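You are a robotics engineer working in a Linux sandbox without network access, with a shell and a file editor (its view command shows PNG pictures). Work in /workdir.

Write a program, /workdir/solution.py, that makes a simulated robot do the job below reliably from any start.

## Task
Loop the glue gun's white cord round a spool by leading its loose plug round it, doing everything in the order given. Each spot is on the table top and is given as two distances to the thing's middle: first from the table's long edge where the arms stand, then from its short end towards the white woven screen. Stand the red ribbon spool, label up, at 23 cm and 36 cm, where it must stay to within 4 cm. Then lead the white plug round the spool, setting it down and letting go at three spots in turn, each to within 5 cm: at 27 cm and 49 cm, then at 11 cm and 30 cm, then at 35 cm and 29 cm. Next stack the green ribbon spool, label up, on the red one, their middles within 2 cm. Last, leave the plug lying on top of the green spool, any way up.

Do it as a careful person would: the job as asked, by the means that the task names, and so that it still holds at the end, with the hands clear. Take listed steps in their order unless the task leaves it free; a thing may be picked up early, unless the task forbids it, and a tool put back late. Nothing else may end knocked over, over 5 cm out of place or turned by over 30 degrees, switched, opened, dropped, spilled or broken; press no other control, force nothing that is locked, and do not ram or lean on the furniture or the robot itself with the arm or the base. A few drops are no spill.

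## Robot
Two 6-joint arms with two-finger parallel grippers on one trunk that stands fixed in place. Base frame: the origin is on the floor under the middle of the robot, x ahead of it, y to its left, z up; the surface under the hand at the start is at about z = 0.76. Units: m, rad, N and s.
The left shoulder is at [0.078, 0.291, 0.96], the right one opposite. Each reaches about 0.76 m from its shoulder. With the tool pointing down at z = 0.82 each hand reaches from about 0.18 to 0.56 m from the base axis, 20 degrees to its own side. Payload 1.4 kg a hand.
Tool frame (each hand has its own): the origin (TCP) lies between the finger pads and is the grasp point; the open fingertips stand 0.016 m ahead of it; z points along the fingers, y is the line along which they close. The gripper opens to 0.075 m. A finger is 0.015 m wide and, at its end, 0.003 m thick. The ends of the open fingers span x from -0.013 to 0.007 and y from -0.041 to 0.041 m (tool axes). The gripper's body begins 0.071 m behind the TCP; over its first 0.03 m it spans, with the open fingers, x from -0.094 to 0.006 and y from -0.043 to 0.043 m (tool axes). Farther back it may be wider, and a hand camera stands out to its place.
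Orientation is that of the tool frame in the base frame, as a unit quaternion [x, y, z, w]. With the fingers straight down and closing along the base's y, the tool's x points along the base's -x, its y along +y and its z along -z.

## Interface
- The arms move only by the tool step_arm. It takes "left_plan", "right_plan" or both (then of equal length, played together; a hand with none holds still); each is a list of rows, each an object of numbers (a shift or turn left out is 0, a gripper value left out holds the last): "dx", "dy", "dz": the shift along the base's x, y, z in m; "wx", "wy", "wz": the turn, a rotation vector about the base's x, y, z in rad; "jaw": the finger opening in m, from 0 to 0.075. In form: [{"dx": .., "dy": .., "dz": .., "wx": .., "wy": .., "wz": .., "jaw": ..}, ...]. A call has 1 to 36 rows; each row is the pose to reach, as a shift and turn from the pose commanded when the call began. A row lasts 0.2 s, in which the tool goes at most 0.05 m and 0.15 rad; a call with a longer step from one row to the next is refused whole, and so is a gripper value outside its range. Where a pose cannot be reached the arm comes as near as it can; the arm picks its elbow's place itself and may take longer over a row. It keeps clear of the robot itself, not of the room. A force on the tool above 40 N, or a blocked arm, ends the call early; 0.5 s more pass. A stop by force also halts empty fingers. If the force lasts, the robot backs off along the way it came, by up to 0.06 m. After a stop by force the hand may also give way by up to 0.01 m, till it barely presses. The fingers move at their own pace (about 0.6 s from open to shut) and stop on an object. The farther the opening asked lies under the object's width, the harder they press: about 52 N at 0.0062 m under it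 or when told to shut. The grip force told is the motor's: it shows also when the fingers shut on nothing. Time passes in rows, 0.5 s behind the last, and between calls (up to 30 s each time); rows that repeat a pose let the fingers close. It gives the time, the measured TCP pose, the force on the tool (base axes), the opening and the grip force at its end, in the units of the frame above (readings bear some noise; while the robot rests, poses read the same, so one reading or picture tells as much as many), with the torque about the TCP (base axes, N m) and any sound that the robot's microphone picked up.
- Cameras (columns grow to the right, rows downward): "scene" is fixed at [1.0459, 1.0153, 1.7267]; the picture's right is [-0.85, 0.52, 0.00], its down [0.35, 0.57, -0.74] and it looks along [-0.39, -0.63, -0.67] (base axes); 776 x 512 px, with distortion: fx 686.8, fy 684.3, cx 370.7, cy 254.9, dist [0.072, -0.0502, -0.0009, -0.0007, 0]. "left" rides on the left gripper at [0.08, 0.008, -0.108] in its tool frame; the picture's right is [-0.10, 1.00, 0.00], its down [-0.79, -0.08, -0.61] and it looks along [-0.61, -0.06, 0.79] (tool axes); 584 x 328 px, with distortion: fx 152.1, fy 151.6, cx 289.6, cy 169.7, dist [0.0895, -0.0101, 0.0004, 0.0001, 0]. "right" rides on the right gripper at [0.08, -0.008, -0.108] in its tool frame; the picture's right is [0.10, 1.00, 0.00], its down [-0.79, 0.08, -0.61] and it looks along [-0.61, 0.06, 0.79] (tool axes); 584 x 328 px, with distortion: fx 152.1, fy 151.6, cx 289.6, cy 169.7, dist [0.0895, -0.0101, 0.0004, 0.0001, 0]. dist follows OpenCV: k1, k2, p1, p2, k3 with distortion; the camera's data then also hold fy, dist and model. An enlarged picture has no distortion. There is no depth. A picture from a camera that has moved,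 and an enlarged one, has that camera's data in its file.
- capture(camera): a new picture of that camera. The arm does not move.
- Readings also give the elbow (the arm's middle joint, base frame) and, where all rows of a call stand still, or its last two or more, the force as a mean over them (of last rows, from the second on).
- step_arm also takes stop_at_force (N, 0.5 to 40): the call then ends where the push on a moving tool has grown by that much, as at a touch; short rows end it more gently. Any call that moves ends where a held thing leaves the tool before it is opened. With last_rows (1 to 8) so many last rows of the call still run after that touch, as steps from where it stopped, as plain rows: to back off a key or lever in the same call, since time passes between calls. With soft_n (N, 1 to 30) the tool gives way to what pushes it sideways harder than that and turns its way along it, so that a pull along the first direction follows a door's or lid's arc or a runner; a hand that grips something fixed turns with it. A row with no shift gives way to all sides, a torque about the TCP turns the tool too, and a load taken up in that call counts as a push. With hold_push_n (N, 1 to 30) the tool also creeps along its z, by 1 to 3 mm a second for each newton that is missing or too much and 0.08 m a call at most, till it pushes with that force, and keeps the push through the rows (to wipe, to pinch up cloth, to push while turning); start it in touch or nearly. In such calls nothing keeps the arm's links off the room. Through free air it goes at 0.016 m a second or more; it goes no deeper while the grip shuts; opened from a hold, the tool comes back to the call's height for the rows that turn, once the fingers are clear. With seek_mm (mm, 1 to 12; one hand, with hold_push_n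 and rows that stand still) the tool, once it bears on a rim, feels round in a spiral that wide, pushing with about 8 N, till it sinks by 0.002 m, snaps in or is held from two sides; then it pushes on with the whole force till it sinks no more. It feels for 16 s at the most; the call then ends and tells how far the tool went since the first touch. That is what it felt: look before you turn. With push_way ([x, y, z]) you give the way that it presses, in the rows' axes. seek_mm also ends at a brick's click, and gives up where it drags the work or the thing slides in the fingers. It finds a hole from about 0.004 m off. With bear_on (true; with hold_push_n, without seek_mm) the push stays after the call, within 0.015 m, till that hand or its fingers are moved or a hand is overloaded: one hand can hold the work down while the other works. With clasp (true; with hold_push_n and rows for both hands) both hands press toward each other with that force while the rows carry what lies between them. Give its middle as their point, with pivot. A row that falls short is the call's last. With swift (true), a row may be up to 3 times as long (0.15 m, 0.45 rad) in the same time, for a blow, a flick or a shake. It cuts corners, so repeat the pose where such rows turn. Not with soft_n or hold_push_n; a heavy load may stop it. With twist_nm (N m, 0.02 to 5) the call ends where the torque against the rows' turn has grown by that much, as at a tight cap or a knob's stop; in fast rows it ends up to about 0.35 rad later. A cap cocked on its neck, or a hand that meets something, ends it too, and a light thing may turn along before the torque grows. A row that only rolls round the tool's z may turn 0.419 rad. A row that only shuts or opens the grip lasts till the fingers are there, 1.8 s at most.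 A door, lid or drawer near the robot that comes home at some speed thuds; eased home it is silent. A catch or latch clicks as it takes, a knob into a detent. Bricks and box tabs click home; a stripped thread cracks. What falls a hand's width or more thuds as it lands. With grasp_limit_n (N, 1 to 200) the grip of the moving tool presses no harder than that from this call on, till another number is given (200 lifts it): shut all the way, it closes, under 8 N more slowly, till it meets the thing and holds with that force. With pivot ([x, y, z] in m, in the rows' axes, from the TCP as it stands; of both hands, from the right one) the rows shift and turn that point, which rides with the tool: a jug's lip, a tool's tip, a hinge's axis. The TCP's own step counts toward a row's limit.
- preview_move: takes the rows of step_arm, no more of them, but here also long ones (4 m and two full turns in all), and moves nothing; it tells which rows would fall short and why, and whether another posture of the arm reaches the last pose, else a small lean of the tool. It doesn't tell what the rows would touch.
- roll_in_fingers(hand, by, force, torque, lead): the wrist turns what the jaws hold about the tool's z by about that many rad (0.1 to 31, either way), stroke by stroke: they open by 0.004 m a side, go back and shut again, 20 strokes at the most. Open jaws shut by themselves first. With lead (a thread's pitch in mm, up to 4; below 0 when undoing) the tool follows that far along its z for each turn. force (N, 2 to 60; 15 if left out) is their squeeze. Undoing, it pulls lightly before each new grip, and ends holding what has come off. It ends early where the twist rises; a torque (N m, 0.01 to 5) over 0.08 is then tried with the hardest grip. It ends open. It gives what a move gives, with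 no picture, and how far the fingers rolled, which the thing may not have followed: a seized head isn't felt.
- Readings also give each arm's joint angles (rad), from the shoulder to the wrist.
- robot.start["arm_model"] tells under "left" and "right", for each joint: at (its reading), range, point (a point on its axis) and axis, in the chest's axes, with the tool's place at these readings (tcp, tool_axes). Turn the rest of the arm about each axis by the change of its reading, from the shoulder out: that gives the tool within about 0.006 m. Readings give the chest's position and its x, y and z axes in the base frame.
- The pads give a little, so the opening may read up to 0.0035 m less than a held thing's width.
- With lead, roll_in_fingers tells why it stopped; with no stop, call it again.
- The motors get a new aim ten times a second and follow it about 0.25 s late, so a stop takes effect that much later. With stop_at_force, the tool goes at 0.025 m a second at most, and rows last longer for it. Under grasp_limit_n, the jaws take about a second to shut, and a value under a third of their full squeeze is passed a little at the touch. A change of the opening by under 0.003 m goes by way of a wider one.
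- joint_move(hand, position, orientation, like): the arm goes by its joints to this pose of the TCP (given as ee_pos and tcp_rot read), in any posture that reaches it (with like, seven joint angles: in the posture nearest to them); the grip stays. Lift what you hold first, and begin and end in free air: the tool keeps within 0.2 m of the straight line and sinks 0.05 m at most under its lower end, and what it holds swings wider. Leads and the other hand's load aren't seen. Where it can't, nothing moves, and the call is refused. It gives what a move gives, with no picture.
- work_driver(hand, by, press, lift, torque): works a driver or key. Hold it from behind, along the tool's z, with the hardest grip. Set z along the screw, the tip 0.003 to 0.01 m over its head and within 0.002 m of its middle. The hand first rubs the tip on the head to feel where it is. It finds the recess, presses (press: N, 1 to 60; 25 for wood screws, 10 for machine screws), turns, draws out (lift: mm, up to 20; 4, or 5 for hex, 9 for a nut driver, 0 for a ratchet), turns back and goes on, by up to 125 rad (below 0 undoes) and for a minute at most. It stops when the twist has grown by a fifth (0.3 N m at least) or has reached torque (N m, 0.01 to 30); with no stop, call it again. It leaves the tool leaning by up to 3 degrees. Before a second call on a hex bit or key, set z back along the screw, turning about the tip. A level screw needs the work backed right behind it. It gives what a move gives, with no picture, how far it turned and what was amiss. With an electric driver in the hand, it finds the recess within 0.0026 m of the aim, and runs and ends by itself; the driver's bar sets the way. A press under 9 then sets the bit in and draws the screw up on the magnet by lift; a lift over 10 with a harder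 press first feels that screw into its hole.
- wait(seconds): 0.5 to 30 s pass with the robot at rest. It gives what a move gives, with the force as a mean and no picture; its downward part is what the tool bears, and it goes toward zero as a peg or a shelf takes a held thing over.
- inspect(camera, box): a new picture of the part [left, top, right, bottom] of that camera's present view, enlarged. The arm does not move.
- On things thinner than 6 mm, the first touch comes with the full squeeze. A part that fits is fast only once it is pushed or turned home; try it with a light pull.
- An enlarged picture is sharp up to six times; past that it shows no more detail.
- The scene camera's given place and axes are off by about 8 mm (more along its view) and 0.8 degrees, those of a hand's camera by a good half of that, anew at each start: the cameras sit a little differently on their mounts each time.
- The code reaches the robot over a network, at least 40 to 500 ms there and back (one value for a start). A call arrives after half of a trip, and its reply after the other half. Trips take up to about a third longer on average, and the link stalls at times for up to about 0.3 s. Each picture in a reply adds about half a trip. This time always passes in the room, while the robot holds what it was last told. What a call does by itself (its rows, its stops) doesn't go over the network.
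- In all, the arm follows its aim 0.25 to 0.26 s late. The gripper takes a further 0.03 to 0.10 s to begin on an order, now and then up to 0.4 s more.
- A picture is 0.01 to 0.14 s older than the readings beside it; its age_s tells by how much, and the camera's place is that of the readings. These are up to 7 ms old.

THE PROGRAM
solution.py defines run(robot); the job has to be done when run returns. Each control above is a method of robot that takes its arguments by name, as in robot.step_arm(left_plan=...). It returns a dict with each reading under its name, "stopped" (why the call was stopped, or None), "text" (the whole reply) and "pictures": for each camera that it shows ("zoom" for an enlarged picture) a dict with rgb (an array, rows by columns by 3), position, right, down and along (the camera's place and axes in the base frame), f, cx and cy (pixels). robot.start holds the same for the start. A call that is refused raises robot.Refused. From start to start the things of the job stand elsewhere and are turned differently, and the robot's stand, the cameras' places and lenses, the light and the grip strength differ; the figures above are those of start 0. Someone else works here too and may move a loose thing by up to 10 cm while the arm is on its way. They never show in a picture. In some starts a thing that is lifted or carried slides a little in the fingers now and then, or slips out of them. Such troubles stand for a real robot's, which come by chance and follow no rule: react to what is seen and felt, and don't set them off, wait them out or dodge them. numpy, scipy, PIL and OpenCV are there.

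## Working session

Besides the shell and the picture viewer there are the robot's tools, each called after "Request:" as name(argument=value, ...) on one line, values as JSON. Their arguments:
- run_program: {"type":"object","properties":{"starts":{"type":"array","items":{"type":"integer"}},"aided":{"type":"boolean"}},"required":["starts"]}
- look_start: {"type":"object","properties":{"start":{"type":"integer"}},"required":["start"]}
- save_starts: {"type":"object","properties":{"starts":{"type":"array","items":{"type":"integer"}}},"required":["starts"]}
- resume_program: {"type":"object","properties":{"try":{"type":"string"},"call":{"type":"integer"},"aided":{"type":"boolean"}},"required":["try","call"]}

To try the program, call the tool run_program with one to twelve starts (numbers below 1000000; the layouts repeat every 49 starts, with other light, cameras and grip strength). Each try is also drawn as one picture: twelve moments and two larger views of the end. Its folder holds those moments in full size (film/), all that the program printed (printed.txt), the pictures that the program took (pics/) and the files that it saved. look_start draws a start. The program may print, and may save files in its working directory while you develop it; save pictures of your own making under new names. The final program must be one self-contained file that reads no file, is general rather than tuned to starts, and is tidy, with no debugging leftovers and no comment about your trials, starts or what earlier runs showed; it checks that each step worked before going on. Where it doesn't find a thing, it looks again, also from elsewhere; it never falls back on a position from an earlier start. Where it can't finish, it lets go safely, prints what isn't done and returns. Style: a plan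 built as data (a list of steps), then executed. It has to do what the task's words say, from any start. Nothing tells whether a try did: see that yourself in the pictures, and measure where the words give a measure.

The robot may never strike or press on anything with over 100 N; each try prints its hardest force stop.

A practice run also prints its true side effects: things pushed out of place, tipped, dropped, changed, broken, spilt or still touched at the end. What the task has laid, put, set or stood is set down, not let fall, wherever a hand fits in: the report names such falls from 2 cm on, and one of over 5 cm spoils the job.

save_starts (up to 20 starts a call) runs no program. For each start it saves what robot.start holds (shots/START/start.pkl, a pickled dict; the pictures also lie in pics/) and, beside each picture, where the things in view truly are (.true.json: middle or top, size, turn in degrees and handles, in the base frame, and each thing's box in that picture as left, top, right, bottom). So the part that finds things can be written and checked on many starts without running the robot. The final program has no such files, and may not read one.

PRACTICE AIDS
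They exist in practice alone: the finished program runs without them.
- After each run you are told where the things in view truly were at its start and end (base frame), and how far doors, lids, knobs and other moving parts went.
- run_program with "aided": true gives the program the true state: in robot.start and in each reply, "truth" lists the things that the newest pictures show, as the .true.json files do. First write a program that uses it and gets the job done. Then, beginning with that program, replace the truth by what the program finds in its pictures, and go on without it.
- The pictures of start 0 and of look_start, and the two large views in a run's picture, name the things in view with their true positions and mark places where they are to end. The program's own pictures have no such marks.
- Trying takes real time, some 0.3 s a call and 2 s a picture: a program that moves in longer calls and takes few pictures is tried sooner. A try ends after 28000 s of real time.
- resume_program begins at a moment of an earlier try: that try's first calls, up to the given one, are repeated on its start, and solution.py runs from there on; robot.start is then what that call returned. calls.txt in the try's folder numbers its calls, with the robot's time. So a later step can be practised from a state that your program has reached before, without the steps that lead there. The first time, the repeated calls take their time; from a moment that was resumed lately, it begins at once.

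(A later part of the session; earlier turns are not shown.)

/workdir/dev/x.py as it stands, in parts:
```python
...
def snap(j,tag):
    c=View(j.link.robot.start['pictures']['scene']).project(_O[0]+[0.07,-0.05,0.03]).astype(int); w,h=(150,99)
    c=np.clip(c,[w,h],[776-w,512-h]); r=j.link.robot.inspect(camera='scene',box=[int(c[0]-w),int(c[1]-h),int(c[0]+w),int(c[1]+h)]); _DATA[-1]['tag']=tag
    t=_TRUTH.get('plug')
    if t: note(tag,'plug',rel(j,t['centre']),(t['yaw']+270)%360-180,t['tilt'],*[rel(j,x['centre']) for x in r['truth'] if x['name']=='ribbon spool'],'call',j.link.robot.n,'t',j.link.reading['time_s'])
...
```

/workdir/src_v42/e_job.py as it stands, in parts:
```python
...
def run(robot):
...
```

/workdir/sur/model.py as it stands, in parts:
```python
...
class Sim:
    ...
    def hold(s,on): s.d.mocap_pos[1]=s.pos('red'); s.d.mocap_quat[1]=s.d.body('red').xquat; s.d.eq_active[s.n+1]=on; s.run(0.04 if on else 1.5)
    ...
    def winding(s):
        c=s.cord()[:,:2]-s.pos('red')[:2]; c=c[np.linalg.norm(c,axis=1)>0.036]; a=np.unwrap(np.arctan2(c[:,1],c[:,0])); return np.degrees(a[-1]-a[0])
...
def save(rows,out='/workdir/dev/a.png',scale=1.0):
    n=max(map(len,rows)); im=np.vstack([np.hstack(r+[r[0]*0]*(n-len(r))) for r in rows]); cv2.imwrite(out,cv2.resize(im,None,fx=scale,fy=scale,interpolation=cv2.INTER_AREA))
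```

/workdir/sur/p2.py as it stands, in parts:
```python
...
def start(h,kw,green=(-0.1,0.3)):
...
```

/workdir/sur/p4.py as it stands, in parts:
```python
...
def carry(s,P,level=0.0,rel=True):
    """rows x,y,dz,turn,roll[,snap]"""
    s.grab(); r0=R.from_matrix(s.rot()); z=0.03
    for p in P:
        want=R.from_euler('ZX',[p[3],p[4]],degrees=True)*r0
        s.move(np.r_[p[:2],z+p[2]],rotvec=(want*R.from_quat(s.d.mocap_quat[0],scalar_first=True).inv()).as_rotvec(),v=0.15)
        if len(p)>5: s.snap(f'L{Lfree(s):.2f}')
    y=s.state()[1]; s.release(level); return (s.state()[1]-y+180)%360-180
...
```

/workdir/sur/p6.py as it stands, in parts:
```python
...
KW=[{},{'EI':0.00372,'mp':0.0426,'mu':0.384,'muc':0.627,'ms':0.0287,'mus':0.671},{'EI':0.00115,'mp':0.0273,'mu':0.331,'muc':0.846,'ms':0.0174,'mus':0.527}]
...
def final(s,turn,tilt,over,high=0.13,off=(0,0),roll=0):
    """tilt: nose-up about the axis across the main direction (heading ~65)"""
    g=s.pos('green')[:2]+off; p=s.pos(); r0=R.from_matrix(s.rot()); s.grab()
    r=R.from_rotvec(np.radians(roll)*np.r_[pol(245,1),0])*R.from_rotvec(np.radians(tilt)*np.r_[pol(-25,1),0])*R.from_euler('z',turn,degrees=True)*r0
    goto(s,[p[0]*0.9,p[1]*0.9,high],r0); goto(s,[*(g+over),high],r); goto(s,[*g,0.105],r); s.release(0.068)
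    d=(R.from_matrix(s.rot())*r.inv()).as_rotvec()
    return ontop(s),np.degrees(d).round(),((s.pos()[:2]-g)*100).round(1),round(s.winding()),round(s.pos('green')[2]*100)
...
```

View /workdir/dev/a.png

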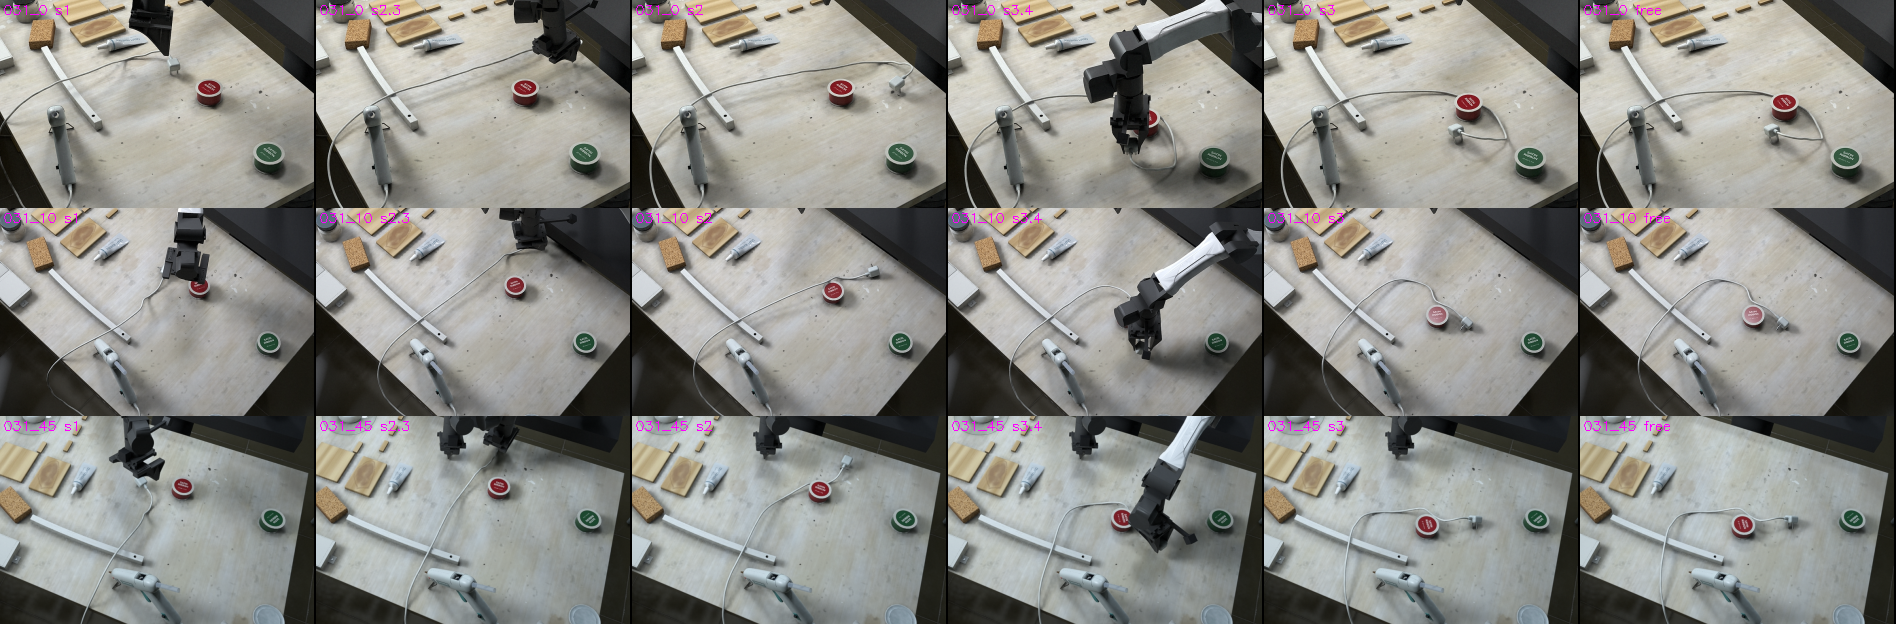

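```bash
cd /workdir && sed -n 30,200p sur/model.py; tail -5 sur/fit3.log; cat sur/p9.py | head -60; cat sur/pol.py | head -60
```

```text
        f=lambda v:' '.join('%.6f'%x for x in v); k=p['EI']/l
        x=''
        for i in range(n):
            x+=f'<body name="c{i}" pos="{f(q[i]-(q[i-1] if i else 0))}"><joint type="ball" stiffness="{k}" damping="{k*p["damp"]}" armature="2e-6"/><geom type="capsule" size="0.0025" fromto="0 0 0 {f(q[i+1]-q[i])}" mass="{p["w"]*l}" priority="2" friction="{p["muc"]}" contype="2" conaffinity="1"/>'
        x+=f'''<body name="plug" pos="{f(P-q[n-1])}" euler="0 0 {yaw}"><geom type="box" size="0.014 0.016 0.010" mass="{p['mp']*0.9}"/>
        <geom type="box" size="0.0015 0.0015 0.0095" pos="{p['pin']} 0 -0.0205" mass="{p['mp']*0.05}"/><geom type="box" size="0.0015 0.0015 0.0095" pos="-{p['pin']} 0 -0.0205" mass="{p['mp']*0.05}"/>
        <geom type="capsule" size="0.004" fromto="0 0.017 0 0 0.028 0" mass="0.0005" contype="2" conaffinity="1"/></body>'''+'</body>'*n
        sp=lambda nm,c:f'''<body name="{nm}" pos="{c[0]} {c[1]} 0.017"><freejoint/><geom type="cylinder" size="0.031 0.015" mass="{p['ms']*0.8}"/><geom type="cylinder" priority="1" friction="{p['mus']}" size="0.035 0.001" pos="0 0 0.016" mass="{p['ms']*0.1}"/><geom type="cylinder" priority="1" friction="{p['mus']}" size="0.035 0.001" pos="0 0 -0.016" mass="{p['ms']*0.1}"/></body>'''
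        xml=f'''<mujoco><option timestep="0.004" integrator="implicitfast" cone="elliptic" impratio="10"><flag multiccd="enable"/></option><default><geom friction="{p['mu']} 0.005 0.0001" solref="0.01 1" solimp="0.95 0.99 0.001"/></default><worldbody>
        <geom type="box" size="0.35 0.8 0.015" pos="0.12 -0.44 -0.015"/><geom type="box" size="0.0125 0.18 0.013" pos="0.293 -0.22 0.013"/>
        <geom type="capsule" size="0.002" fromto="0.345 -0.085 0.002 0.375 -0.06 0.05"/><geom type="capsule" size="0.002" fromto="0.395 -0.098 0.002 0.375 -0.06 0.05"/><geom type="capsule" size="0.002" fromto="0.395 -0.098 0.002 0.345 -0.085 0.002"/>
        <geom type="capsule" size="0.012" fromto="0.365 -0.1 0.045 0.395 0.0 0.13"/><geom type="capsule" size="0.013" fromto="0.39 0 0.1 0.42 0.075 0.02"/>
        {x}{sp('red',red)}{sp('green',green)}<body name="hand" mocap="true"/><body name="hold" mocap="true"/><body name="finger" mocap="true" pos="0 0 1"><geom type="capsule" size="0.006" fromto="0 0 -0.01 0 0 0.1" contype="0" conaffinity="2" priority="3" friction="0.8"/></body></worldbody>
        <equality><weld body1="hand" body2="plug" active="false" solref="0.01 1" solimp="0.999 0.9999 0.001" relpose="0 0 0 1 0 0 0" torquescale="1"/>{"".join(f'<weld name="w{i}" body1="hand" body2="c{i}" active="false" solref="0.01 1" solimp="0.999 0.9999 0.001" relpose="0 0 0 1 0 0 0" torquescale="1"/>' for i in range(n))}<weld name="hold" body1="hold" body2="red" active="false" relpose="0 0 0 1 0 0 0" solref="0.01 1" torquescale="0.1"/></equality></mujoco>'''
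        s.m=mujoco.MjModel.from_xml_string(xml); s.d=mujoco.MjData(s.m); s.n=n; s.frames=[]; s.maxred=0; s.red0=np.array(red); s.run(1.5)
    def run(s,t):
        for _ in range(max(1,int(t/0.04))): mujoco.mj_step(s.m,s.d,10)
        s.maxred=max(s.maxred,np.linalg.norm(s.pos('red')[:2]-s.red0))
    def pos(s,n='plug'): return s.d.body(n).xpos.copy()
    def rot(s,n='plug'): return s.d.body(n).xmat.reshape(3,3).copy()
    def state(s):
        r=s.rot(); return s.pos(),np.degrees(np.arctan2(-r[0,1],r[1,1])),np.degrees(np.arccos(np.clip(r[2,2],-1,1)))
    def cord(s): return np.array([s.pos(f'c{i}') for i in range(s.n)]+[s.pos()])
    def grab(s): s.d.mocap_pos[0]=s.pos(); s.d.mocap_quat[0]=s.d.body('plug').xquat; s.d.eq_active[0]=1
    def hold(s,on): s.d.mocap_pos[1]=s.pos('red'); s.d.mocap_quat[1]=s.d.body('red').xquat; s.d.eq_active[s.n+1]=on; s.run(0.04 if on else 1.5)
    def move(s,pos,turn=0,rotvec=None,v=0.1):
        p0=s.d.mocap_pos[0].copy(); r0=R.from_quat(s.d.mocap_quat[0],scalar_first=True); rv=np.radians([0,0,turn]) if rotvec is None else np.array(rotvec)
        n=int(max(np.linalg.norm(pos-p0)/v,np.linalg.norm(rv)/0.7)/0.04)+1
        for a in np.linspace(0,1,n+1)[1:]:
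            s.d.mocap_pos[0]=p0+a*(pos-p0); s.d.mocap_quat[0]=(R.from_rotvec(a*rv)*r0).as_quat(scalar_first=True); s.run(0.04)
    def grabcord(s,x):
        c=s.cord(); i=int(np.argmin(abs(c[:-1,0]-x)+(c[:-1,2]<-0.002))); s.d.mocap_pos[0]=c[i]; s.d.mocap_quat[0]=s.d.body(f'c{i}').xquat; s.d.eq_active[1+i]=1; return (s.n-i)*s.L/s.n+0.03
    def drop(s): s.run(0.5); s.d.eq_active[:s.n+1]=0; s.run(2.0)
    def sweep(s,pts,v=0.1):
        s.d.mocap_pos[2]=[*pts[0],0]
        for a,b in zip(pts,pts[1:]):
            a,b=np.array(a),np.array(b)
            for t in np.linspace(0,1,int(np.linalg.norm(b-a)/v/0.008)+2): s.d.mocap_pos[2][:2]=a+t*(b-a); mujoco.mj_step(s.m,s.d,2)
        s.run(0.2)
    def unsweep(s):
        for z in np.linspace(0,0.12,15): s.d.mocap_pos[2][2]=z; s.run(0.04)
        s.d.mocap_pos[2]=[0,0,1]; s.run(0.5)
    def height(s):
        pts=np.array([[x*0.014,y*0.016,z*0.01] for x in(-1,1) for y in(-1,1) for z in(-1,1)]+[[x*0.011,y*0.0015,-0.03] for x in(-1,1) for y in(-1,1)]+[[0,0.03,0]])
        return -(pts@s.rot().T)[:,2].min()
    def release(s,level=0.0):
        s.move(np.r_[s.d.mocap_pos[0][:2],level+s.height()+0.0003]); s.run(1.0); s.d.eq_active[0]=0; s.run(2.5)
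    def put(s,n,pos):
        a=s.m.jnt_qposadr[s.m.body(n).jntadr[0]]; s.d.qpos[a:a+7]=[*pos,1,0,0,0]; s.run(1.0)
    def winding(s):
        c=s.cord()[:,:2]-s.pos('red')[:2]; c=c[np.linalg.norm(c,axis=1)>0.036]; a=np.unwrap(np.arctan2(c[:,1],c[:,0])); return np.degrees(a[-1]-a[0])
    def snap(s,tag=''):
        im=np.full((200,230,3),255,np.uint8); T=lambda p:(int(80+p[0]*280),int(75-p[1]*280))
        cv2.rectangle(im,T((-0.23,0.36)),T((0.47,-0.4)),(200,200,200),1); cv2.rectangle(im,T((0.28,-0.04)),T((0.305,-0.4)),(150,150,150),1); cv2.line(im,T((0.37,-0.09)),T((0.42,0.1)),(150,150,150),3)
        for g in((0.04,-0.13),(-0.12,0.06),(0.12,0.07),): cv2.circle(im,T(g),14,(225,225,225),1)
        cv2.circle(im,T((0,0)),1,(0,0,0),-1); cv2.circle(im,T(s.pos('red')),10,(0,0,220),1); cv2.circle(im,T(s.pos('green')),10,(0,160,0),1)
        c=s.cord()
        for a,b in zip(c,c[1:]):
            z=(a[2]+b[2])/2; cv2.line(im,T(a),T(b),(180,180,180) if z<-0.003 else (0,0,0) if z<0.006 else (255,80,0) if z<0.034 else (200,0,255),2)
        r=s.rot(); P=s.pos(); cv2.circle(im,T(P),4,(0,120,255),-1); cv2.line(im,T(P),T(P-0.04*r[:,2]),(0,0,0),1)
        cv2.putText(im,f'{tag} t{s.state()[2]:.0f} z{P[2]*1000:.0f}',(2,12),0,0.42,(0,0,0),1); s.frames.append(im)
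def save(rows,out='/workdir/dev/a.png',scale=1.0):
    n=max(map(len,rows)); im=np.vstack([np.hstack(r+[r[0]*0]*(n-len(r))) for r in rows]); cv2.imwrite(out,cv2.resize(im,None,fx=scale,fy=scale,interpolation=cv2.INTER_AREA))
7.51 [4.89 2.62] {'EI': 0.00165, 'mp': 0.0609, 'mu': 0.301, 'muc': 0.541, 'ms': 0.0177, 'mus': 0.584}
7.85 [5.85 2.  ] {'EI': 0.00206, 'mp': 0.0231, 'mu': 0.219, 'muc': 0.429, 'ms': 0.0196, 'mus': 0.58}
7.11 [4.64 2.47] {'EI': 0.00175, 'mp': 0.0185, 'mu': 0.475, 'muc': 0.447, 'ms': 0.012, 'mus': 0.549}
7.68 [5.45 2.23] {'EI': 0.000617, 'mp': 0.0357, 'mu': 0.286, 'muc': 0.727, 'ms': 0.0155, 'mus': 0.515}
7.17 [5.1  2.07] {'EI': 0.00269, 'mp': 0.0213, 'mu': 0.576, 'muc': 0.903, 'ms': 0.0224, 'mus': 0.595}
from p7 import *
_run=Sim.run
def run2(s,t):
    _run(s,t)
    if hasattr(s,'ymin'):
        c=s.d.xpos[1:s.n+1]; k=(c[:,2]<0.025)&(c[:,0]<0.22)
        if k.any(): s.ymin=min(s.ymin,c[k,1].min())
Sim.run=run2
V={'a':"[(-0.05,-0.15,0.08,0,0),(-0.2,-0.3,0.25,0,0),(-0.28,-0.5,0.33,0,0),(-0.2,-0.3,0.25,-20,0),(-0.2,-0.1,0.12,-60,0),(-0.2,0.1,0.02,-110,0,1),(-0.13,0.06,0.01,-100,0)]",
'b':"[(-0.05,-0.15,0.08,0,0),(-0.2,-0.3,0.15,0,0),(-0.3,-0.55,0.2,0,0),(-0.2,-0.35,0.15,-20,0),(-0.2,-0.1,0.05,-60,0),(-0.2,0.1,0.01,-110,0,1),(-0.13,0.06,0.01,-100,0)]",
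'c':"[(-0.05,-0.15,0.08,0,0),(-0.18,-0.33,0.2,0,0),(-0.18,-0.35,0.35,0,0),(-0.2,-0.3,0.1,-40,0),(-0.2,-0.1,0.03,-80,0),(-0.2,0.1,0.01,-120,0,1),(-0.13,0.06,0.01,-100,0)]",
'd':"[(-0.05,-0.15,0.08,0,0),(-0.2,-0.3,0.15,0,0),(-0.3,-0.55,0.2,0,0),(-0.2,-0.35,0.15,0,0),(-0.2,-0.1,0.05,-20,0),(-0.2,0.1,0.01,-40,0,1),(-0.13,0.06,0.01,-40,0)]"}
def job(a):
    h,k,v=a; s=start(h,KW[k],(0.1,0.33)); s.ymin=0; s.frames=[]
    r=carry(s,eval(V[v])); L=[f'{v} {h:4d} {k}',err(s,S2),f'r{r:.0f} t{s.state()[2]:.0f} red{s.maxred*100:.1f} L{Lfree(s):.2f} y{s.ymin:.2f} |']
    r=carry(s,[(-0.12,0.12,0.01,-30,0),(0,0.15,0.01,-70,0),(0.09,0.1,0.01,-80,0),(0.093,0.09,0.01,-50,0)]); s.snap(f'{v} h{h}')
    return L+[err(s,S3),f'r{r:.0f} t{s.state()[2]:.0f} red{s.maxred*100:.1f} y{s.ymin:.2f}'],s.frames[-1:]
if __name__=='__main__':
    H=(-110,-55,-20,20,95)
    with Pool(2) as p: r=p.map(job,[(h,k,v) for v in V for k in(0,) for h in H],1)
    for L,_ in r: print(*L)
    save([sum([fr for _,fr in r[i:i+10]],[]) for i in range(0,len(r),10)],scale=0.85)
import os; os.environ['OMP_NUM_THREADS']='1'
from model import *
import sys
from multiprocessing import Pool
S1,S2,S3=np.array([0.04,-0.13]),np.array([-0.12,0.06]),np.array([0.12,0.07])
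def pol(a,r): return r*np.array([np.cos(np.radians(a)),np.sin(np.radians(a))])
def lead(s,pts,turns,dz=0.008,level=0.0):
    s.grab(); t0=0; z=s.height()
    for p,t in zip(pts,turns):
        s.move(np.r_[p[:2],z+(p[2] if len(p)>2 else dz)],t-t0,v=0.12); t0=t
    y=s.state()[1]; s.release(level); return (s.state()[1]-y+180)%360-180
def err(s,g): return round(np.linalg.norm(s.pos()[:2]-g)*100,1)
def ontop(s):
    d=s.pos()-s.pos('green'); return bool(np.linalg.norm(d[:2])<0.033 and 0.02<d[2]<0.055 and s.pos('green')[2]>0.045 and np.linalg.norm((s.pos('green')-s.pos('red'))[:2])<0.02)
def basic(a):
    h,kw,o=a
    s=Sim(0.19,-0.11,h+270,**kw); L=[h]
    def nudge(g):
        for i in range(2):
            if err(s,g)>3: lead(s,[g],[0]); L.append(f'n{err(s,g)}')
    lead(s,[np.r_[s.pos()[:2],0.03],np.r_[S1+[-0.03,-0.01],0.06],S1],[0,0,0]); L.append(err(s,S1)); nudge(S1)
    s.hold(1); r=lead(s,o['p2']+[S2],o['t2']); L+=['|',err(s,S2),f'r{r:.0f}']; nudge(S2); s.hold(0); L.append(f'red{s.maxred*100:.1f}'); s.snap(f'h{h}')
    s.hold(1); r=lead(s,o['p3']+[S3],o['t3']); L+=['|',err(s,S3),f'r{r:.0f}']; nudge(S3); s.hold(0); L+=[f'red{s.maxred*100:.1f}',f'w{s.winding():.0f}']; s.snap()
    s.put('green',s.pos('red')+[0,0,0.0345]); g=s.pos('green')[:2]
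    r=lead(s,[np.r_[s.pos()[:2],0.085],np.r_[g,0.085]],o['t4'],level=0.068); L+=['|',ontop(s),f'r{r:.0f}',f'red{s.maxred*100:.1f}',f'w{s.winding():.0f}']; s.snap()
    return L,s.frames
H=[-165,-110,-55,0,50,95,150]
def test(f,kw,o,H=H,scale=0.78):
    with Pool(2) as p: r=p.map(f,[(h,kw,o) for h in H],1)
    for L,_ in r: print(*L)
    save([list(x) for x in zip(*[fr for _,fr in r])],scale=scale)
O=dict(p2=[pol(-110,.115),pol(-140,.115),pol(-165,.15),pol(-188,.17)],t2=[0,0,-5,-15,-45],p3=[pol(-240,.17),pol(-265,.24),pol(-285,.24),pol(-310,.19)],t3=[-30,-55,-85,-120,-155],t4=[-10,-60])
```

```bash
cd /workdir/sur && ls -lt --time-style=full-iso | head -20; cat p7.py; sed -n 1,40p p6.py; tail -30 q1.py
```

```text
total 84
-rw-r--r-- 1 agent agent  649 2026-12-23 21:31:38.655822676 +0000 q1.py
-rw-r--r-- 1 agent agent 1599 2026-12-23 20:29:24.907418314 +0000 p9.py
-rw-r--r-- 1 agent agent 1222 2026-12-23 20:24:57.067430342 +0000 p8.py
-rw-r--r-- 1 agent agent 2161 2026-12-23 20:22:03.967438116 +0000 p7.py
-rw-r--r-- 1 agent agent 2238 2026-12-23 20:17:22.803450743 +0000 p6.py
-rw-r--r-- 1 agent agent  468 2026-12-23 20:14:49.659457620 +0000 p5.py
-rw-r--r-- 1 agent agent 1501 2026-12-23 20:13:53.239460154 +0000 p4.py
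-rw-r--r-- 1 agent agent 8486 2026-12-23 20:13:53.234937090 +0000 model.py
-rw-r--r-- 1 agent agent 2032 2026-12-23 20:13:14.935461874 +0000 fit3.log
-rw-r--r-- 1 agent agent 2743 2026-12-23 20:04:07.167486474 +0000 fit3.py
-rw-r--r-- 1 agent agent 1340 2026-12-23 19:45:16.947537231 +0000 p3.py
-rw-r--r-- 1 agent agent  313 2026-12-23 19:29:44.584205946 +0000 t.py
-rw-r--r-- 1 agent agent 1989 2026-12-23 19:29:44.578945046 +0000 p2.py
-rw-r--r-- 1 agent agent  887 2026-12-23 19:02:17.723653061 +0000 fit2.out
-rw-r--r-- 1 agent agent 2044 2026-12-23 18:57:23.835485361 +0000 pol.py
-rw-r--r-- 1 agent agent 2429 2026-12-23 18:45:52.543697304 +0000 fit2.py
-rw-r--r-- 1 agent agent 1344 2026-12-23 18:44:58.454825401 +0000 cmp.py
-rw-r--r-- 1 agent agent  606 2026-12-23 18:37:24.451564504 +0000 grid.py
-rw-r--r-- 1 agent agent 2173 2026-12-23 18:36:43.871122091 +0000 fit.py
from p6 import *
def relax(s,T=2.0):
    """let the held plug turn freely about its middle; returns the force the cord puts on it"""
    s.m.eq_data[0][10]=0.0; s.run(T); f=s.d.efc_force[:3].copy(); s.d.mocap_quat[0]=s.d.body('plug').xquat; s.m.eq_data[0][10]=1.0; return f
def stacked2(h,k,mode):
    if mode=='full': return stacked(h,k)
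    s=start(h,KW[k],(0.1,0.33)); fn=f'/tmp/st_{h}_{k}_{mode}.pkl'
    if os.path.exists(fn): s.d.qpos[:]=pickle.load(open(fn,'rb')); s.d.qvel[:]=0; s.run(0.2)
    else:
        carry(s,[(-0.05,-0.15,0.01,0,0),(-0.2,-0.15,0.02,-20,0),(-0.2,-0.03,0.02,-60,0),(-0.16,0.06,0.01,-80,0),(-0.13,0.05,0.01,-60,0)])
        carry(s,[(-0.12,0.12,0.01,-50,0),(0,0.15,0.01,-100,0),(0.1,0.09,0.01,-110,0),(0.1,0.085,0.01,-80,0)])
        s.put('green',s.pos('red')+[0,0,0.0345]); pickle.dump(s.d.qpos.copy(),open(fn,'wb'))
    s.frames=[]; return s
def job(a):
    h,k,mode=a; s=stacked2(h,k,mode); q=s.d.qpos.copy(); out=[f'{h:4d} {k} {mode} red{np.linalg.norm(s.pos("red")[:2])*100:.0f} t{s.state()[2]:.0f}']; s.snap(f'h{h}')
    for over in((0,0),(0.04,-0.05)):
        s.d.qpos[:]=q; s.d.qvel[:]=0; s.d.eq_active[:]=0; s.run(0.1)
        g=s.pos('green')[:2]; r0=R.from_matrix(s.rot()); s.grab(); rz=lambda t:R.from_euler('z',t,degrees=True)*r0
        goto(s,[*(g+[0,0.11]),0.04],rz(10)); goto(s,[*(g+[-0.08,0.08]),0.04],rz(10)); goto(s,[*(g+[-0.08,0.06]),0.12],rz(10)); goto(s,[*(g+over),0.12],rz(10)); goto(s,[*g,0.105],rz(10))
        f=relax(s); r=R.from_matrix(s.rot()); d=r*r0.inv(); up=d.apply([0,0,1]); sw=R.align_vectors([up],[[0,0,1]])[0]; tw=np.degrees((sw.inv()*d).as_rotvec()[2])
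        s.snap(); s.release(0.068); s.snap()
        out.append(f"f{(f/s.p['mp']/9.8).round(2)} turn{tw:.0f} lean{np.degrees(np.arccos(up[2])):.0f}@{np.degrees(np.arctan2(up[1],up[0])):.0f} "+('Y' if ontop(s) else 'g' if s.pos('green')[2]<0.045 else '.'))
    return out,s.frames[:3]
if __name__=='__main__':
    with Pool(2) as p: r=p.map(job,[(h,k,m) for k in(0,1) for m in('full','short') for h in(-165,-140,-110,-80,-55)],1)
    for L,_ in r: print(*L,sep=' | ')
    save([list(x) for x in zip(*[fr for _,fr in r[:10]])],scale=0.85)
from p4 import *
KW=[{},{'EI':0.00372,'mp':0.0426,'mu':0.384,'muc':0.627,'ms':0.0287,'mus':0.671},{'EI':0.00115,'mp':0.0273,'mu':0.331,'muc':0.846,'ms':0.0174,'mus':0.527}]
def stacked(h,k):
    s=start(h,KW[k],(0.1,0.33)); fn=f'/tmp/st_{h}_{k}.pkl'
    if os.path.exists(fn): s.d.qpos[:]=pickle.load(open(fn,'rb')); s.d.qvel[:]=0; s.run(0.2)
    else:
        carry(s,eval(O['P2'].replace('(-0.25,-0.58,0.26','(-0.25,-0.58,0.18')))
        if h<-10: carry(s,eval(O['P3']))
        else: carry(s,[(-0.15,0.08,0.13,0,0),(0,0.15,0.15,-20,0),(0.18,0.06,0.13,-50,0),(0.15,0.06,0.01,-50,0)])
        s.put('green',s.pos('red')+[0,0,0.0345]); pickle.dump(s.d.qpos.copy(),open(fn,'wb'))
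    s.frames=[]; return s
def goto(s,pos,rot): s.move(np.array(pos),rotvec=(rot*R.from_quat(s.d.mocap_quat[0],scalar_first=True).inv()).as_rotvec(),v=0.15)
def final(s,turn,tilt,over,high=0.13,off=(0,0),roll=0):
    """tilt: nose-up about the axis across the main direction (heading ~65)"""
    g=s.pos('green')[:2]+off; p=s.pos(); r0=R.from_matrix(s.rot()); s.grab()
    r=R.from_rotvec(np.radians(roll)*np.r_[pol(245,1),0])*R.from_rotvec(np.radians(tilt)*np.r_[pol(-25,1),0])*R.from_euler('z',turn,degrees=True)*r0
    goto(s,[p[0]*0.9,p[1]*0.9,high],r0); goto(s,[*(g+over),high],r); goto(s,[*g,0.105],r); s.release(0.068)
    d=(R.from_matrix(s.rot())*r.inv()).as_rotvec()
    return ontop(s),np.degrees(d).round(),((s.pos()[:2]-g)*100).round(1),round(s.winding()),round(s.pos('green')[2]*100)
def job(a):
    h,k=a; s=stacked(h,k); q=s.d.qpos.copy(); out=[f'{h:4d} {k} red{np.linalg.norm(s.pos("red")[:2])*100:.0f} t{s.state()[2]:.0f}']; s.snap(f'h{h}')
    for tilt in(0,20):
        o=''
        for turn in(60,40,20,0,-20,-40):
            s.d.qpos[:]=q; s.d.qvel[:]=0; s.d.eq_active[:]=0; s.run(0.1); r=final(s,turn,tilt,np.array([-0.02,-0.03]))
            o+=('Y' if r[0] else 'g' if r[4]<5 else '.')+'%4d '%r[1][2]
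            if tilt and turn in(40,0): s.snap()
        out.append(o)
    return out,s.frames
if __name__=='__main__':
    with Pool(2) as p: r=p.map(job,[(h,k) for k in(0,1) for h in(-165,-140,-110,-55,-20,20,60,100,150)],1)
    for L,_ in r: print(*L,sep=' | ')
    save([list(x) for x in zip(*[fr for _,fr in r[:9]])],scale=0.9)
from p7 import *
def job(a):
    h,k=a; s=start(h,KW[k],(0.01,0.28)); s.frames=[]; s.snap(f'k{k} h{h}')
    carry(s,[(0.02,-0.14,0.07,0,0),(-0.05,-0.15,0.08,10,0),(-0.14,-0.33,0.22,16,0),(-0.166,-0.54,0.3,21,0,1),(-0.15,-0.3,0.23,7,0,1),(-0.196,-0.1,0.115,-28,0,1),(-0.18,0.08,0.04,-62,0,1),(-0.13,0.064,0.01,-57,0)]); s.snap(f'L{Lfree(s):.2f}')
    carry(s,[(-0.15,0.08,0.13,0,0),(0,0.15,0.15,-30,0,1),(0.126,0.09,0.13,-65,0),(0.142,0.064,0.01,-76,0)]); s.snap(f'L{Lfree(s):.2f}')
    return s.frames
if __name__=='__main__':
    t=time.time()
    with Pool(2) as p: r=p.map(job,[(12,0),(12,1),(12,2),(-110,0)],1)
    save(r); print(time.time()-t)
```

```bash
cd /workdir/sur && cat p4.py p3.py | head -60; cat > r1.py <<'EOF'
from p7 import *
def job(a):
    h,k=a; s=start(h,KW[k],(0.01,0.28)); s.frames=[]; L=[f'{h:4d} {k}']
    s.hold(1)
    r=carry(s,[(-0.08,-0.14,0.01,-10,0),(-0.17,-0.1,0.01,-45,0),(-0.175,-0.04,0.01,-65,0),(-0.175,0.07,0.01,-85,0),(-0.135,0.07,0.01,-70,0)]); s.hold(0)
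    L+=[err(s,S2),f'red{s.maxred*100:.1f} |']; s.snap(f'h{h} k{k}'); s.hold(1)
    r=carry(s,[(-0.12,0.14,0.01,-40,0),(0.0,0.17,0.01,-80,0),(0.13,0.17,0.01,-110,0),(0.2,0.13,0.01,-125,0),(0.11,0.08,0.01,-100,0)]); s.hold(0)
    L+=[err(s,S3),f'red{s.maxred*100:.1f} w{s.winding():.0f} |']; s.snap()
    s.put('green',s.pos('red')+[0,0,0.0345]); q=s.d.qpos.copy()
    for turn in (40,10,-20,-60):
        s.d.qpos[:]=q; s.d.qvel[:]=0; s.d.eq_active[:]=0; s.run(0.1)
        r=final(s,turn,0,np.array([-0.01,-0.02])); L.append(('Y' if r[0] else 'g' if r[4]<5 else '.')+f'w{r[3]} r{np.linalg.norm(s.pos("red")[:2])*100:.0f}'); s.snap(f'{turn} '+L[-1][0])
    return L,s.frames
if __name__=='__main__':
    t=time.time()
    with Pool(2) as p: r=p.map(job,[(h,k) for k in (0,1) for h in (-165,-110,-55,0,60,130)],1)
    for L,_ in r: print(*L)
    save([list(x) for x in zip(*[fr for _,fr in r])],scale=0.68); print(time.time()-t)
EOF
timeout 500 python3 r1.py
```

```text
from p2 import *
def carry(s,P,level=0.0,rel=True):
    """rows x,y,dz,turn,roll[,snap]"""
    s.grab(); r0=R.from_matrix(s.rot()); z=0.03
    for p in P:
        want=R.from_euler('ZX',[p[3],p[4]],degrees=True)*r0
        s.move(np.r_[p[:2],z+p[2]],rotvec=(want*R.from_quat(s.d.mocap_quat[0],scalar_first=True).inv()).as_rotvec(),v=0.15)
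        if len(p)>5: s.snap(f'L{Lfree(s):.2f}')
    y=s.state()[1]; s.release(level); return (s.state()[1]-y+180)%360-180
def f7(a):
    h,kw,o=a; s=start(h,kw,(0.1,0.33)); L=[f'{h:4d}']; red=lambda:f'red{s.maxred*100:.1f}'
    r=carry(s,eval(o['P2'])); L+=['|',err(s,S2),f'r{r:.0f} t{s.state()[2]:.0f}',red(),f'L{Lfree(s):.2f}']; s.snap(f'h{h}')
    r=carry(s,eval(o['P3'])); L+=['|',err(s,S3),f'r{r:.0f} t{s.state()[2]:.0f}',red(),f'L{Lfree(s):.2f}',f'w{s.winding():.0f}']; s.snap()
    s.put('green',s.pos('red')+[0,0,0.0345]); g=s.pos('green')[:2]; p=s.pos()
    r=carry(s,eval(o['P4']),level=0.068); L+=['|',ontop(s),f'r{r:.0f}',red(),f'w{s.winding():.0f}']; s.snap()
    return L,s.frames
O=dict(P2="[(-0.05,-0.17,0.08,0,0),(-0.25,-0.58,0.26,20,0,1),(-0.22,-0.35,0.08,-30,0,1),(-0.2,-0.1,0.02,-80,0),(-0.17,0.08,0.01,-120,0,1),(-0.13,0.06,0.01,-100,0)]",
  P3="[(-0.12,0.12,0.01,-30,0),(0,0.15,0.01,-60,0),(0.1,0.09,0.01,-70,0),(0.1,0.085,0.01,-50,0)]",
  P4="[(p[0],p[1],0.085,0,0),(g[0]-0.02,g[1]-0.02,0.085,-30,0),(g[0],g[1],0.085,-15,0)]")
if __name__=='__main__':
    t=time.time(); test(f7,{},{**O,**eval(sys.argv[1])},scale=1); print(time.time()-t)
from p2 import *
def draw(s,o):
    l=s.grabcord(o['x']); t0=0; r0=0
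    for x,y,z,t,roll in o['D']:
        ax=np.array([np.cos(np.radians(t)),np.sin(np.radians(t)),0])
        s.move(np.array([x,y,z]),rotvec=(R.from_rotvec(ax*np.radians(roll-r0))*R.from_rotvec([0,0,np.radians(t-t0)])).as_rotvec()); t0,r0=t,roll
    s.drop(); return l
def fd(a):
    h,kw,o=a; s=start(h,kw); L=[f'{h:4d}']
    if callable(o): o=o(h)
    red=lambda:f'red{s.maxred*100:.1f}'
    go(s,o['P1']); l=draw(s,o); L+=[f'l{l:.2f}',red(),f'L{Lfree(s):.2f}']; s.snap(f'h{h}')
    r=go(s,o['P2']); L+=['|',err(s,S2),f'r{r:.0f}',red()]; s.snap()
    r=go(s,o['P3']); L+=['|',err(s,S3),f'r{r:.0f}',red(),f'w{s.winding():.0f}']; s.snap()
    s.put('green',s.pos('red')+[0,0,0.0345]); g=s.pos('green')[:2]; p=s.pos()
    r=go(s,[[p[0],p[1],o['t4'][0],0.085],[g[0]-0.02,g[1]-0.03,o['t4'][1],0.085],[g[0],g[1],o['t4'][2],0.085]],level=0.068); L+=['|',ontop(s),f'r{r:.0f}',red(),f'w{s.winding():.0f}']; s.snap()
    return L,s.frames
if __name__=='__main__':
    o=dict(P1=[[-0.08,-0.15,0],[-0.18,-0.1,-10],[-0.17,-0.08,-10]],x=0.12,D=[[0.02,-0.22,0.02,-35,0],[-0.1,-0.29,0.015,-70,0],[-0.12,-0.24,0.008,-70,0]],
       P2=[[-0.16,0.08,-30],[-0.13,0.06,-25]],P3=[[-0.1,0.13,-40],[-0.02,0.16,-75],[0.11,0.09,-90],[0.1,0.09,-75]],t4=[-10,-50,-30])
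    test(fd,{},o,scale=0.8)
-165 0 2.1 red0.0 | 9.1 red0.8 w-306 | gw86 r2 gw-281 r2 gw67 r2 gw-286 r2
-110 0 1.8 red0.0 | 1.4 red0.1 w-338 | .w-204 r0 .w-227 r0 .w-317 r0 .w-327 r0
 -55 0 5.2 red0.0 | 3.1 red0.0 w-332 | gw-121 r0 gw-139 r0 gw-159 r1 gw-237 r1
   0 0 4.4 red0.0 | 3.0 red0.0 w-332 | Yw-281 r2 .w-272 r2 .w-281 r1 .w-259 r1
  60 0 4.5 red1.9 | 11.1 red2.5 w-313 | Yw-127 r5 Yw-138 r7 .w-261 r5 gw-286 r5
 130 0 4.4 red3.4 | 9.4 red3.4 w-301 | Yw-251 r9 Yw-227 r5 Yw-252 r5 gw-259 r3
-165 1 1.8 red0.0 | 5.6 red0.0 w36 | Yw132 r0 Yw107 r0 Yw98 r0 Yw85 r0
-110 1 1.7 red0.0 | 4.4 red0.0 w29 | Yw-165 r0 Yw-178 r0 Yw-185 r0 .w-186 r0
 -55 1 4.8 red0.0 | 3.5 red0.0 w30 | Yw-86 r0 Yw-107 r0 Yw-114 r0 Yw-128 r0
   0 1 2.0 red0.0 | 5.2 red0.0 w35 | Yw-54 r0 Yw-72 r0 Yw-80 r0 Yw-94 r0
  60 1 5.3 red1.0 | 13.0 red1.7 w-304 | Yw-159 r3 Yw-159 r3 Yw-157 r3 Yw-168 r3
 130 1 2.2 red3.4 | 3.7 red3.4 w32 | Yw106 r3 Yw86 r3 Yw96 r3 .w-23 r3
81.05999279022217
```

View /workdir/dev/a.png

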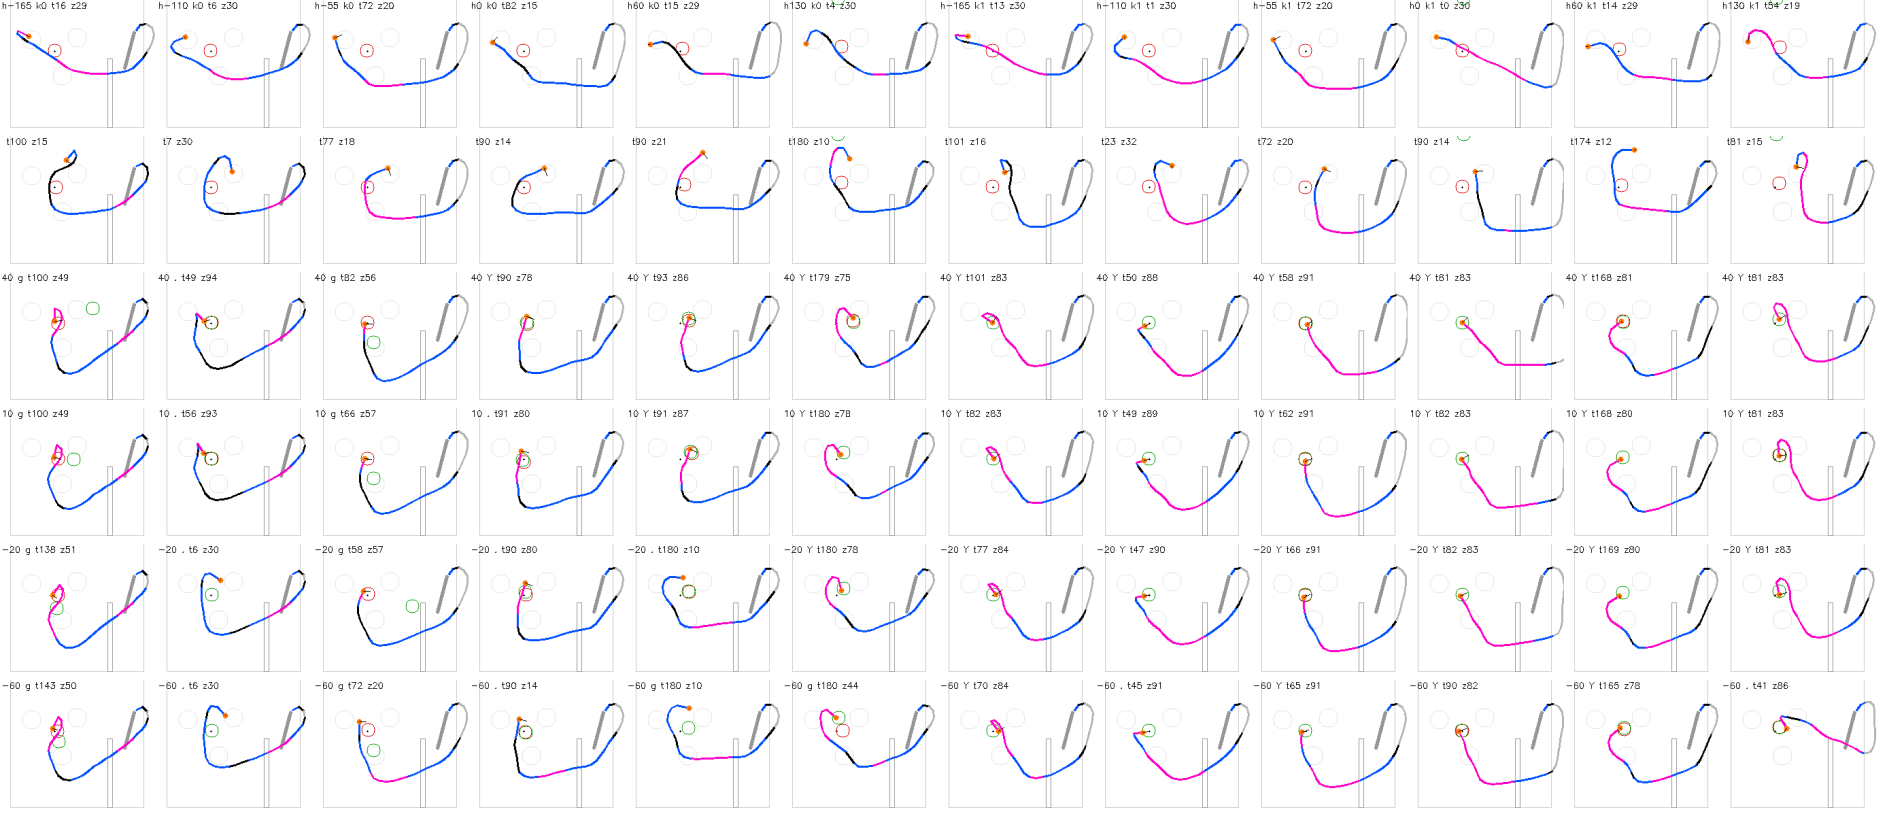

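```bash
cd /workdir && ls -t dev | head -8; diff <(cat src/a_head.py src/b_view.py src/c_plug.py src/d_arm.py src/e_job.py) runs/050_start820045/solution.py | cut -c1-260 | tail -90; sed -n 35,200p dev/rec.py | wc -l
```

```text
a.png
room2.py
sp.py
g2.py
g1.py
h3.py
room.py
hang2.py
1481a1482,1558
> 
> # ---- development recorder
> import pickle as _pickle, traceback as _tb
> _LOG=open('log.txt','w'); _DATA=[]; _TRUTH={}
> np.set_printoptions(precision=4,suppress=True,linewidth=200)
> def note(*a):
>     print(*[round(x,4) if isinstance(x,float) else x for x in a],file=_LOG); _LOG.flush()
> class _Rec:
>     def __init__(s,r): s._r=r; s.start=r.start; s.Refused=r.Refused; s.last=r.start; s.tag=''; s.n=0
>     def __getattr__(s,name):
>         f=getattr(s._r,name)
>         def call(**kw):
>             r=f(**kw); s.n+=1
>             if 'time_s' in r: s.last=r
>             if r.get('stopped'): note('   STOP',name,r['stopped'])
>             extra=[l for l in r['text'].split('\n') if 'sound' in l or 'short' in l or 'heard' in l]
>             if extra: note('   TEXT',extra[0][:10],extra[0][-95:])
>             for t in r.get('truth') or []:
>                 if t['name']=='glue gun plug': _TRUTH['plug']=t
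>             for k,p in r.get('pictures',{}).items():
>                 cam=kw.get('camera',k); q=dict(p); q['rgb']=None
>                 q['jpg']=cv2.imencode('.png',p['rgb'])[1]
>                 _DATA.append(dict(n=s.n,cam=cam,zoom=k=='zoom',tag=_tb.extract_stack()[-4].name+'/'+_tb.extract_stack()[-3].name,pic=q,t=s.last['time_s'],
>                     truth=[t for t in r.get('truth') or [] if t['name'] in('glue gun plug','ribbon spool','craft table far end')],
>                     pose=None if cam=='scene' else (np.array(s.last[cam+'_ee_pos']),Rotation.from_quat(s.last[cam+'_tcp_rot']).as_matrix()),
>                     opening=None if cam=='scene' else s.last[cam+'_opening']))
>             return r
>         return call
> 
> def rel(j,p): return np.round((np.asarray(p)-_O[0])*100,1)
> def pose_text(rot):
>     a=Rotation.from_matrix(rot).as_euler('ZXY',degrees=True); return f'{(a[0]+90+180)%360-180:.0f}/{a[1]:.0f}/{a[2]:.0f}'
> def note_plug(j,tag,view,p):
>     t=_TRUTH.get('plug'); _DATA[-1]['fit']=(tuple(p),tuple(p),0); _DATA[-1]['shift']=view.position-_DATA[-1]['pic']['position']
>     note('   '+tag,f'{p.score:.2f}',rel(j,p.centre),pose_text(p.rot),'el%.0f'%np.degrees(np.arcsin(unit(view.position-p.centre)[2])),'|',*([rel(j,t['centre']),(t['yaw']+90+180)%360-180,t['tilt']] if t else []),'i',len(_DATA)-1,'call',j.link.robot.n)
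> def note_plugs(j,tag,view,ps):
>     for p in ps:
>         if p is None: note('   '+tag,'none i',len(_DATA)-1)
>         else: note_plug(j,tag,view,p)
> def note_inhand(j,hand,tag):
>     v=hand.look(hand.pose()[0],0.05); pos,rot=hand.pose(); t=_TRUTH.get('plug'); d=_DATA[-1]
>     d['tag']='inhand '+tag; d['belief']=tuple(j.plug); d['bias']=hand.bias.copy(); d['shift']=v.position-d['pic']['position']; d['step']=_O[1]; d['spools']=dict(j.spools)
>     if t: note('   INHAND',tag,np.round((np.array(t['centre'])-pos)@rot*100,1),(t['yaw']+270)%360-180,t['tilt'],round(hand.opening(),4),'i',len(_DATA)-1)
> def spools_true(j): return [rel(j,np.array(x['centre'])+[0,0,0.017]) for x in _DATA[-1]['truth'] if x['name']=='ribbon spool' and gap(x['centre'],_O[0])<0.4]
> def note_spool(j,hand,colour,top):
>     T=spools_true(j); m=None if top is None else rel(j,top)
>     note('   spool',colour,hand.name[0],m,'%.2f'%measure_spool.best,'err',*([min((m-t for t in T),key=np.linalg.norm).round(1)] if T and top is not None else []),'i',len(_DATA)-1,'call',j.link.robot.n)
> def note_foot(j,foot,found):
>     note('   FOOT',None if found is None else np.round((found-foot)*100,1),*spools_true(j),'i',len(_DATA)-1)
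> def note_way(j,hand,i,pose):
>     sh,tu=hand.error(*pose); note('   WAY',i,hand.name[0],rel(j,hand.pose()[0]),'off',np.round(sh*100,1),round(np.degrees(tu.magnitude())),hand.opening())
> def note_held(j,hand):
>     note('   HELD',rel(j,hand.pose()[0]),round(hand.opening(),3)); snap(j,_O[1]+'.h')
> def snap(j,tag):
>     c=View(j.link.robot.start['pictures']['scene']).project(_O[0]+[0.07,-0.05,0.03]).astype(int); w,h=(150,99)
>     c=np.clip(c,[w,h],[776-w,512-h]); r=j.link.robot.inspect(camera='scene',box=[int(c[0]-w),int(c[1]-h),int(c[0]+w),int(c[1]+h)]); _DATA[-1]['tag']=tag
>     t=_TRUTH.get('plug')
>     if t: note(tag,'plug',rel(j,t['centre']),(t['yaw']+270)%360-180,t['tilt'],*[rel(j,x['centre']) for x in r['truth'] if x['name']=='ribbon spool'],'call',j.link.robot.n,'t',j.link.reading['time_s'])
> _O=[np.zeros(3),'']; _LAST='end'; measure_spool.best=0
> def run(robot):
>     robot=_Rec(robot); j=Job(robot)
>     f=[t for t in robot.start.get('truth',[]) if t['name']=='craft table far end']
>     if f: f=f[0]['top']; _O[0]=np.array([f[0]-0.35+0.23,f[1]+0.22-0.36,TABLE_Z])
>     note('origin',_O[0])
>     try:
>         for tag,(name,step,details) in zip('cam table find hand match aside red s1 s2 s3 stacked end'.split(),PLAN):
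>             _O[1]=tag; note('STEP',name,'call',robot.n); step(j,**details)
>             if tag=='table':
>                 if not f: _O[0]=j.spot(0.23,0.36); note('origin',_O[0])
>                 note('goal error',rel(j,j.spot(0.23,0.36)))
>             if tag=='end': j.clear_hands(); robot.wait(seconds=3)
>             if tag in('red','s1','s2','s3','stacked','end'): snap(j,tag)
>             if tag==_LAST: break
>         note('RESULT done')
>     except Unfinished as e: note('UNFINISHED',e); print('UNFINISHED',e); j.clear_hands(); snap(j,'end')
>     except Exception: note('CRASH',_tb.format_exc()); print('CRASH')
>     finally: _pickle.dump(_DATA,open('data.pkl','wb'))
0
```

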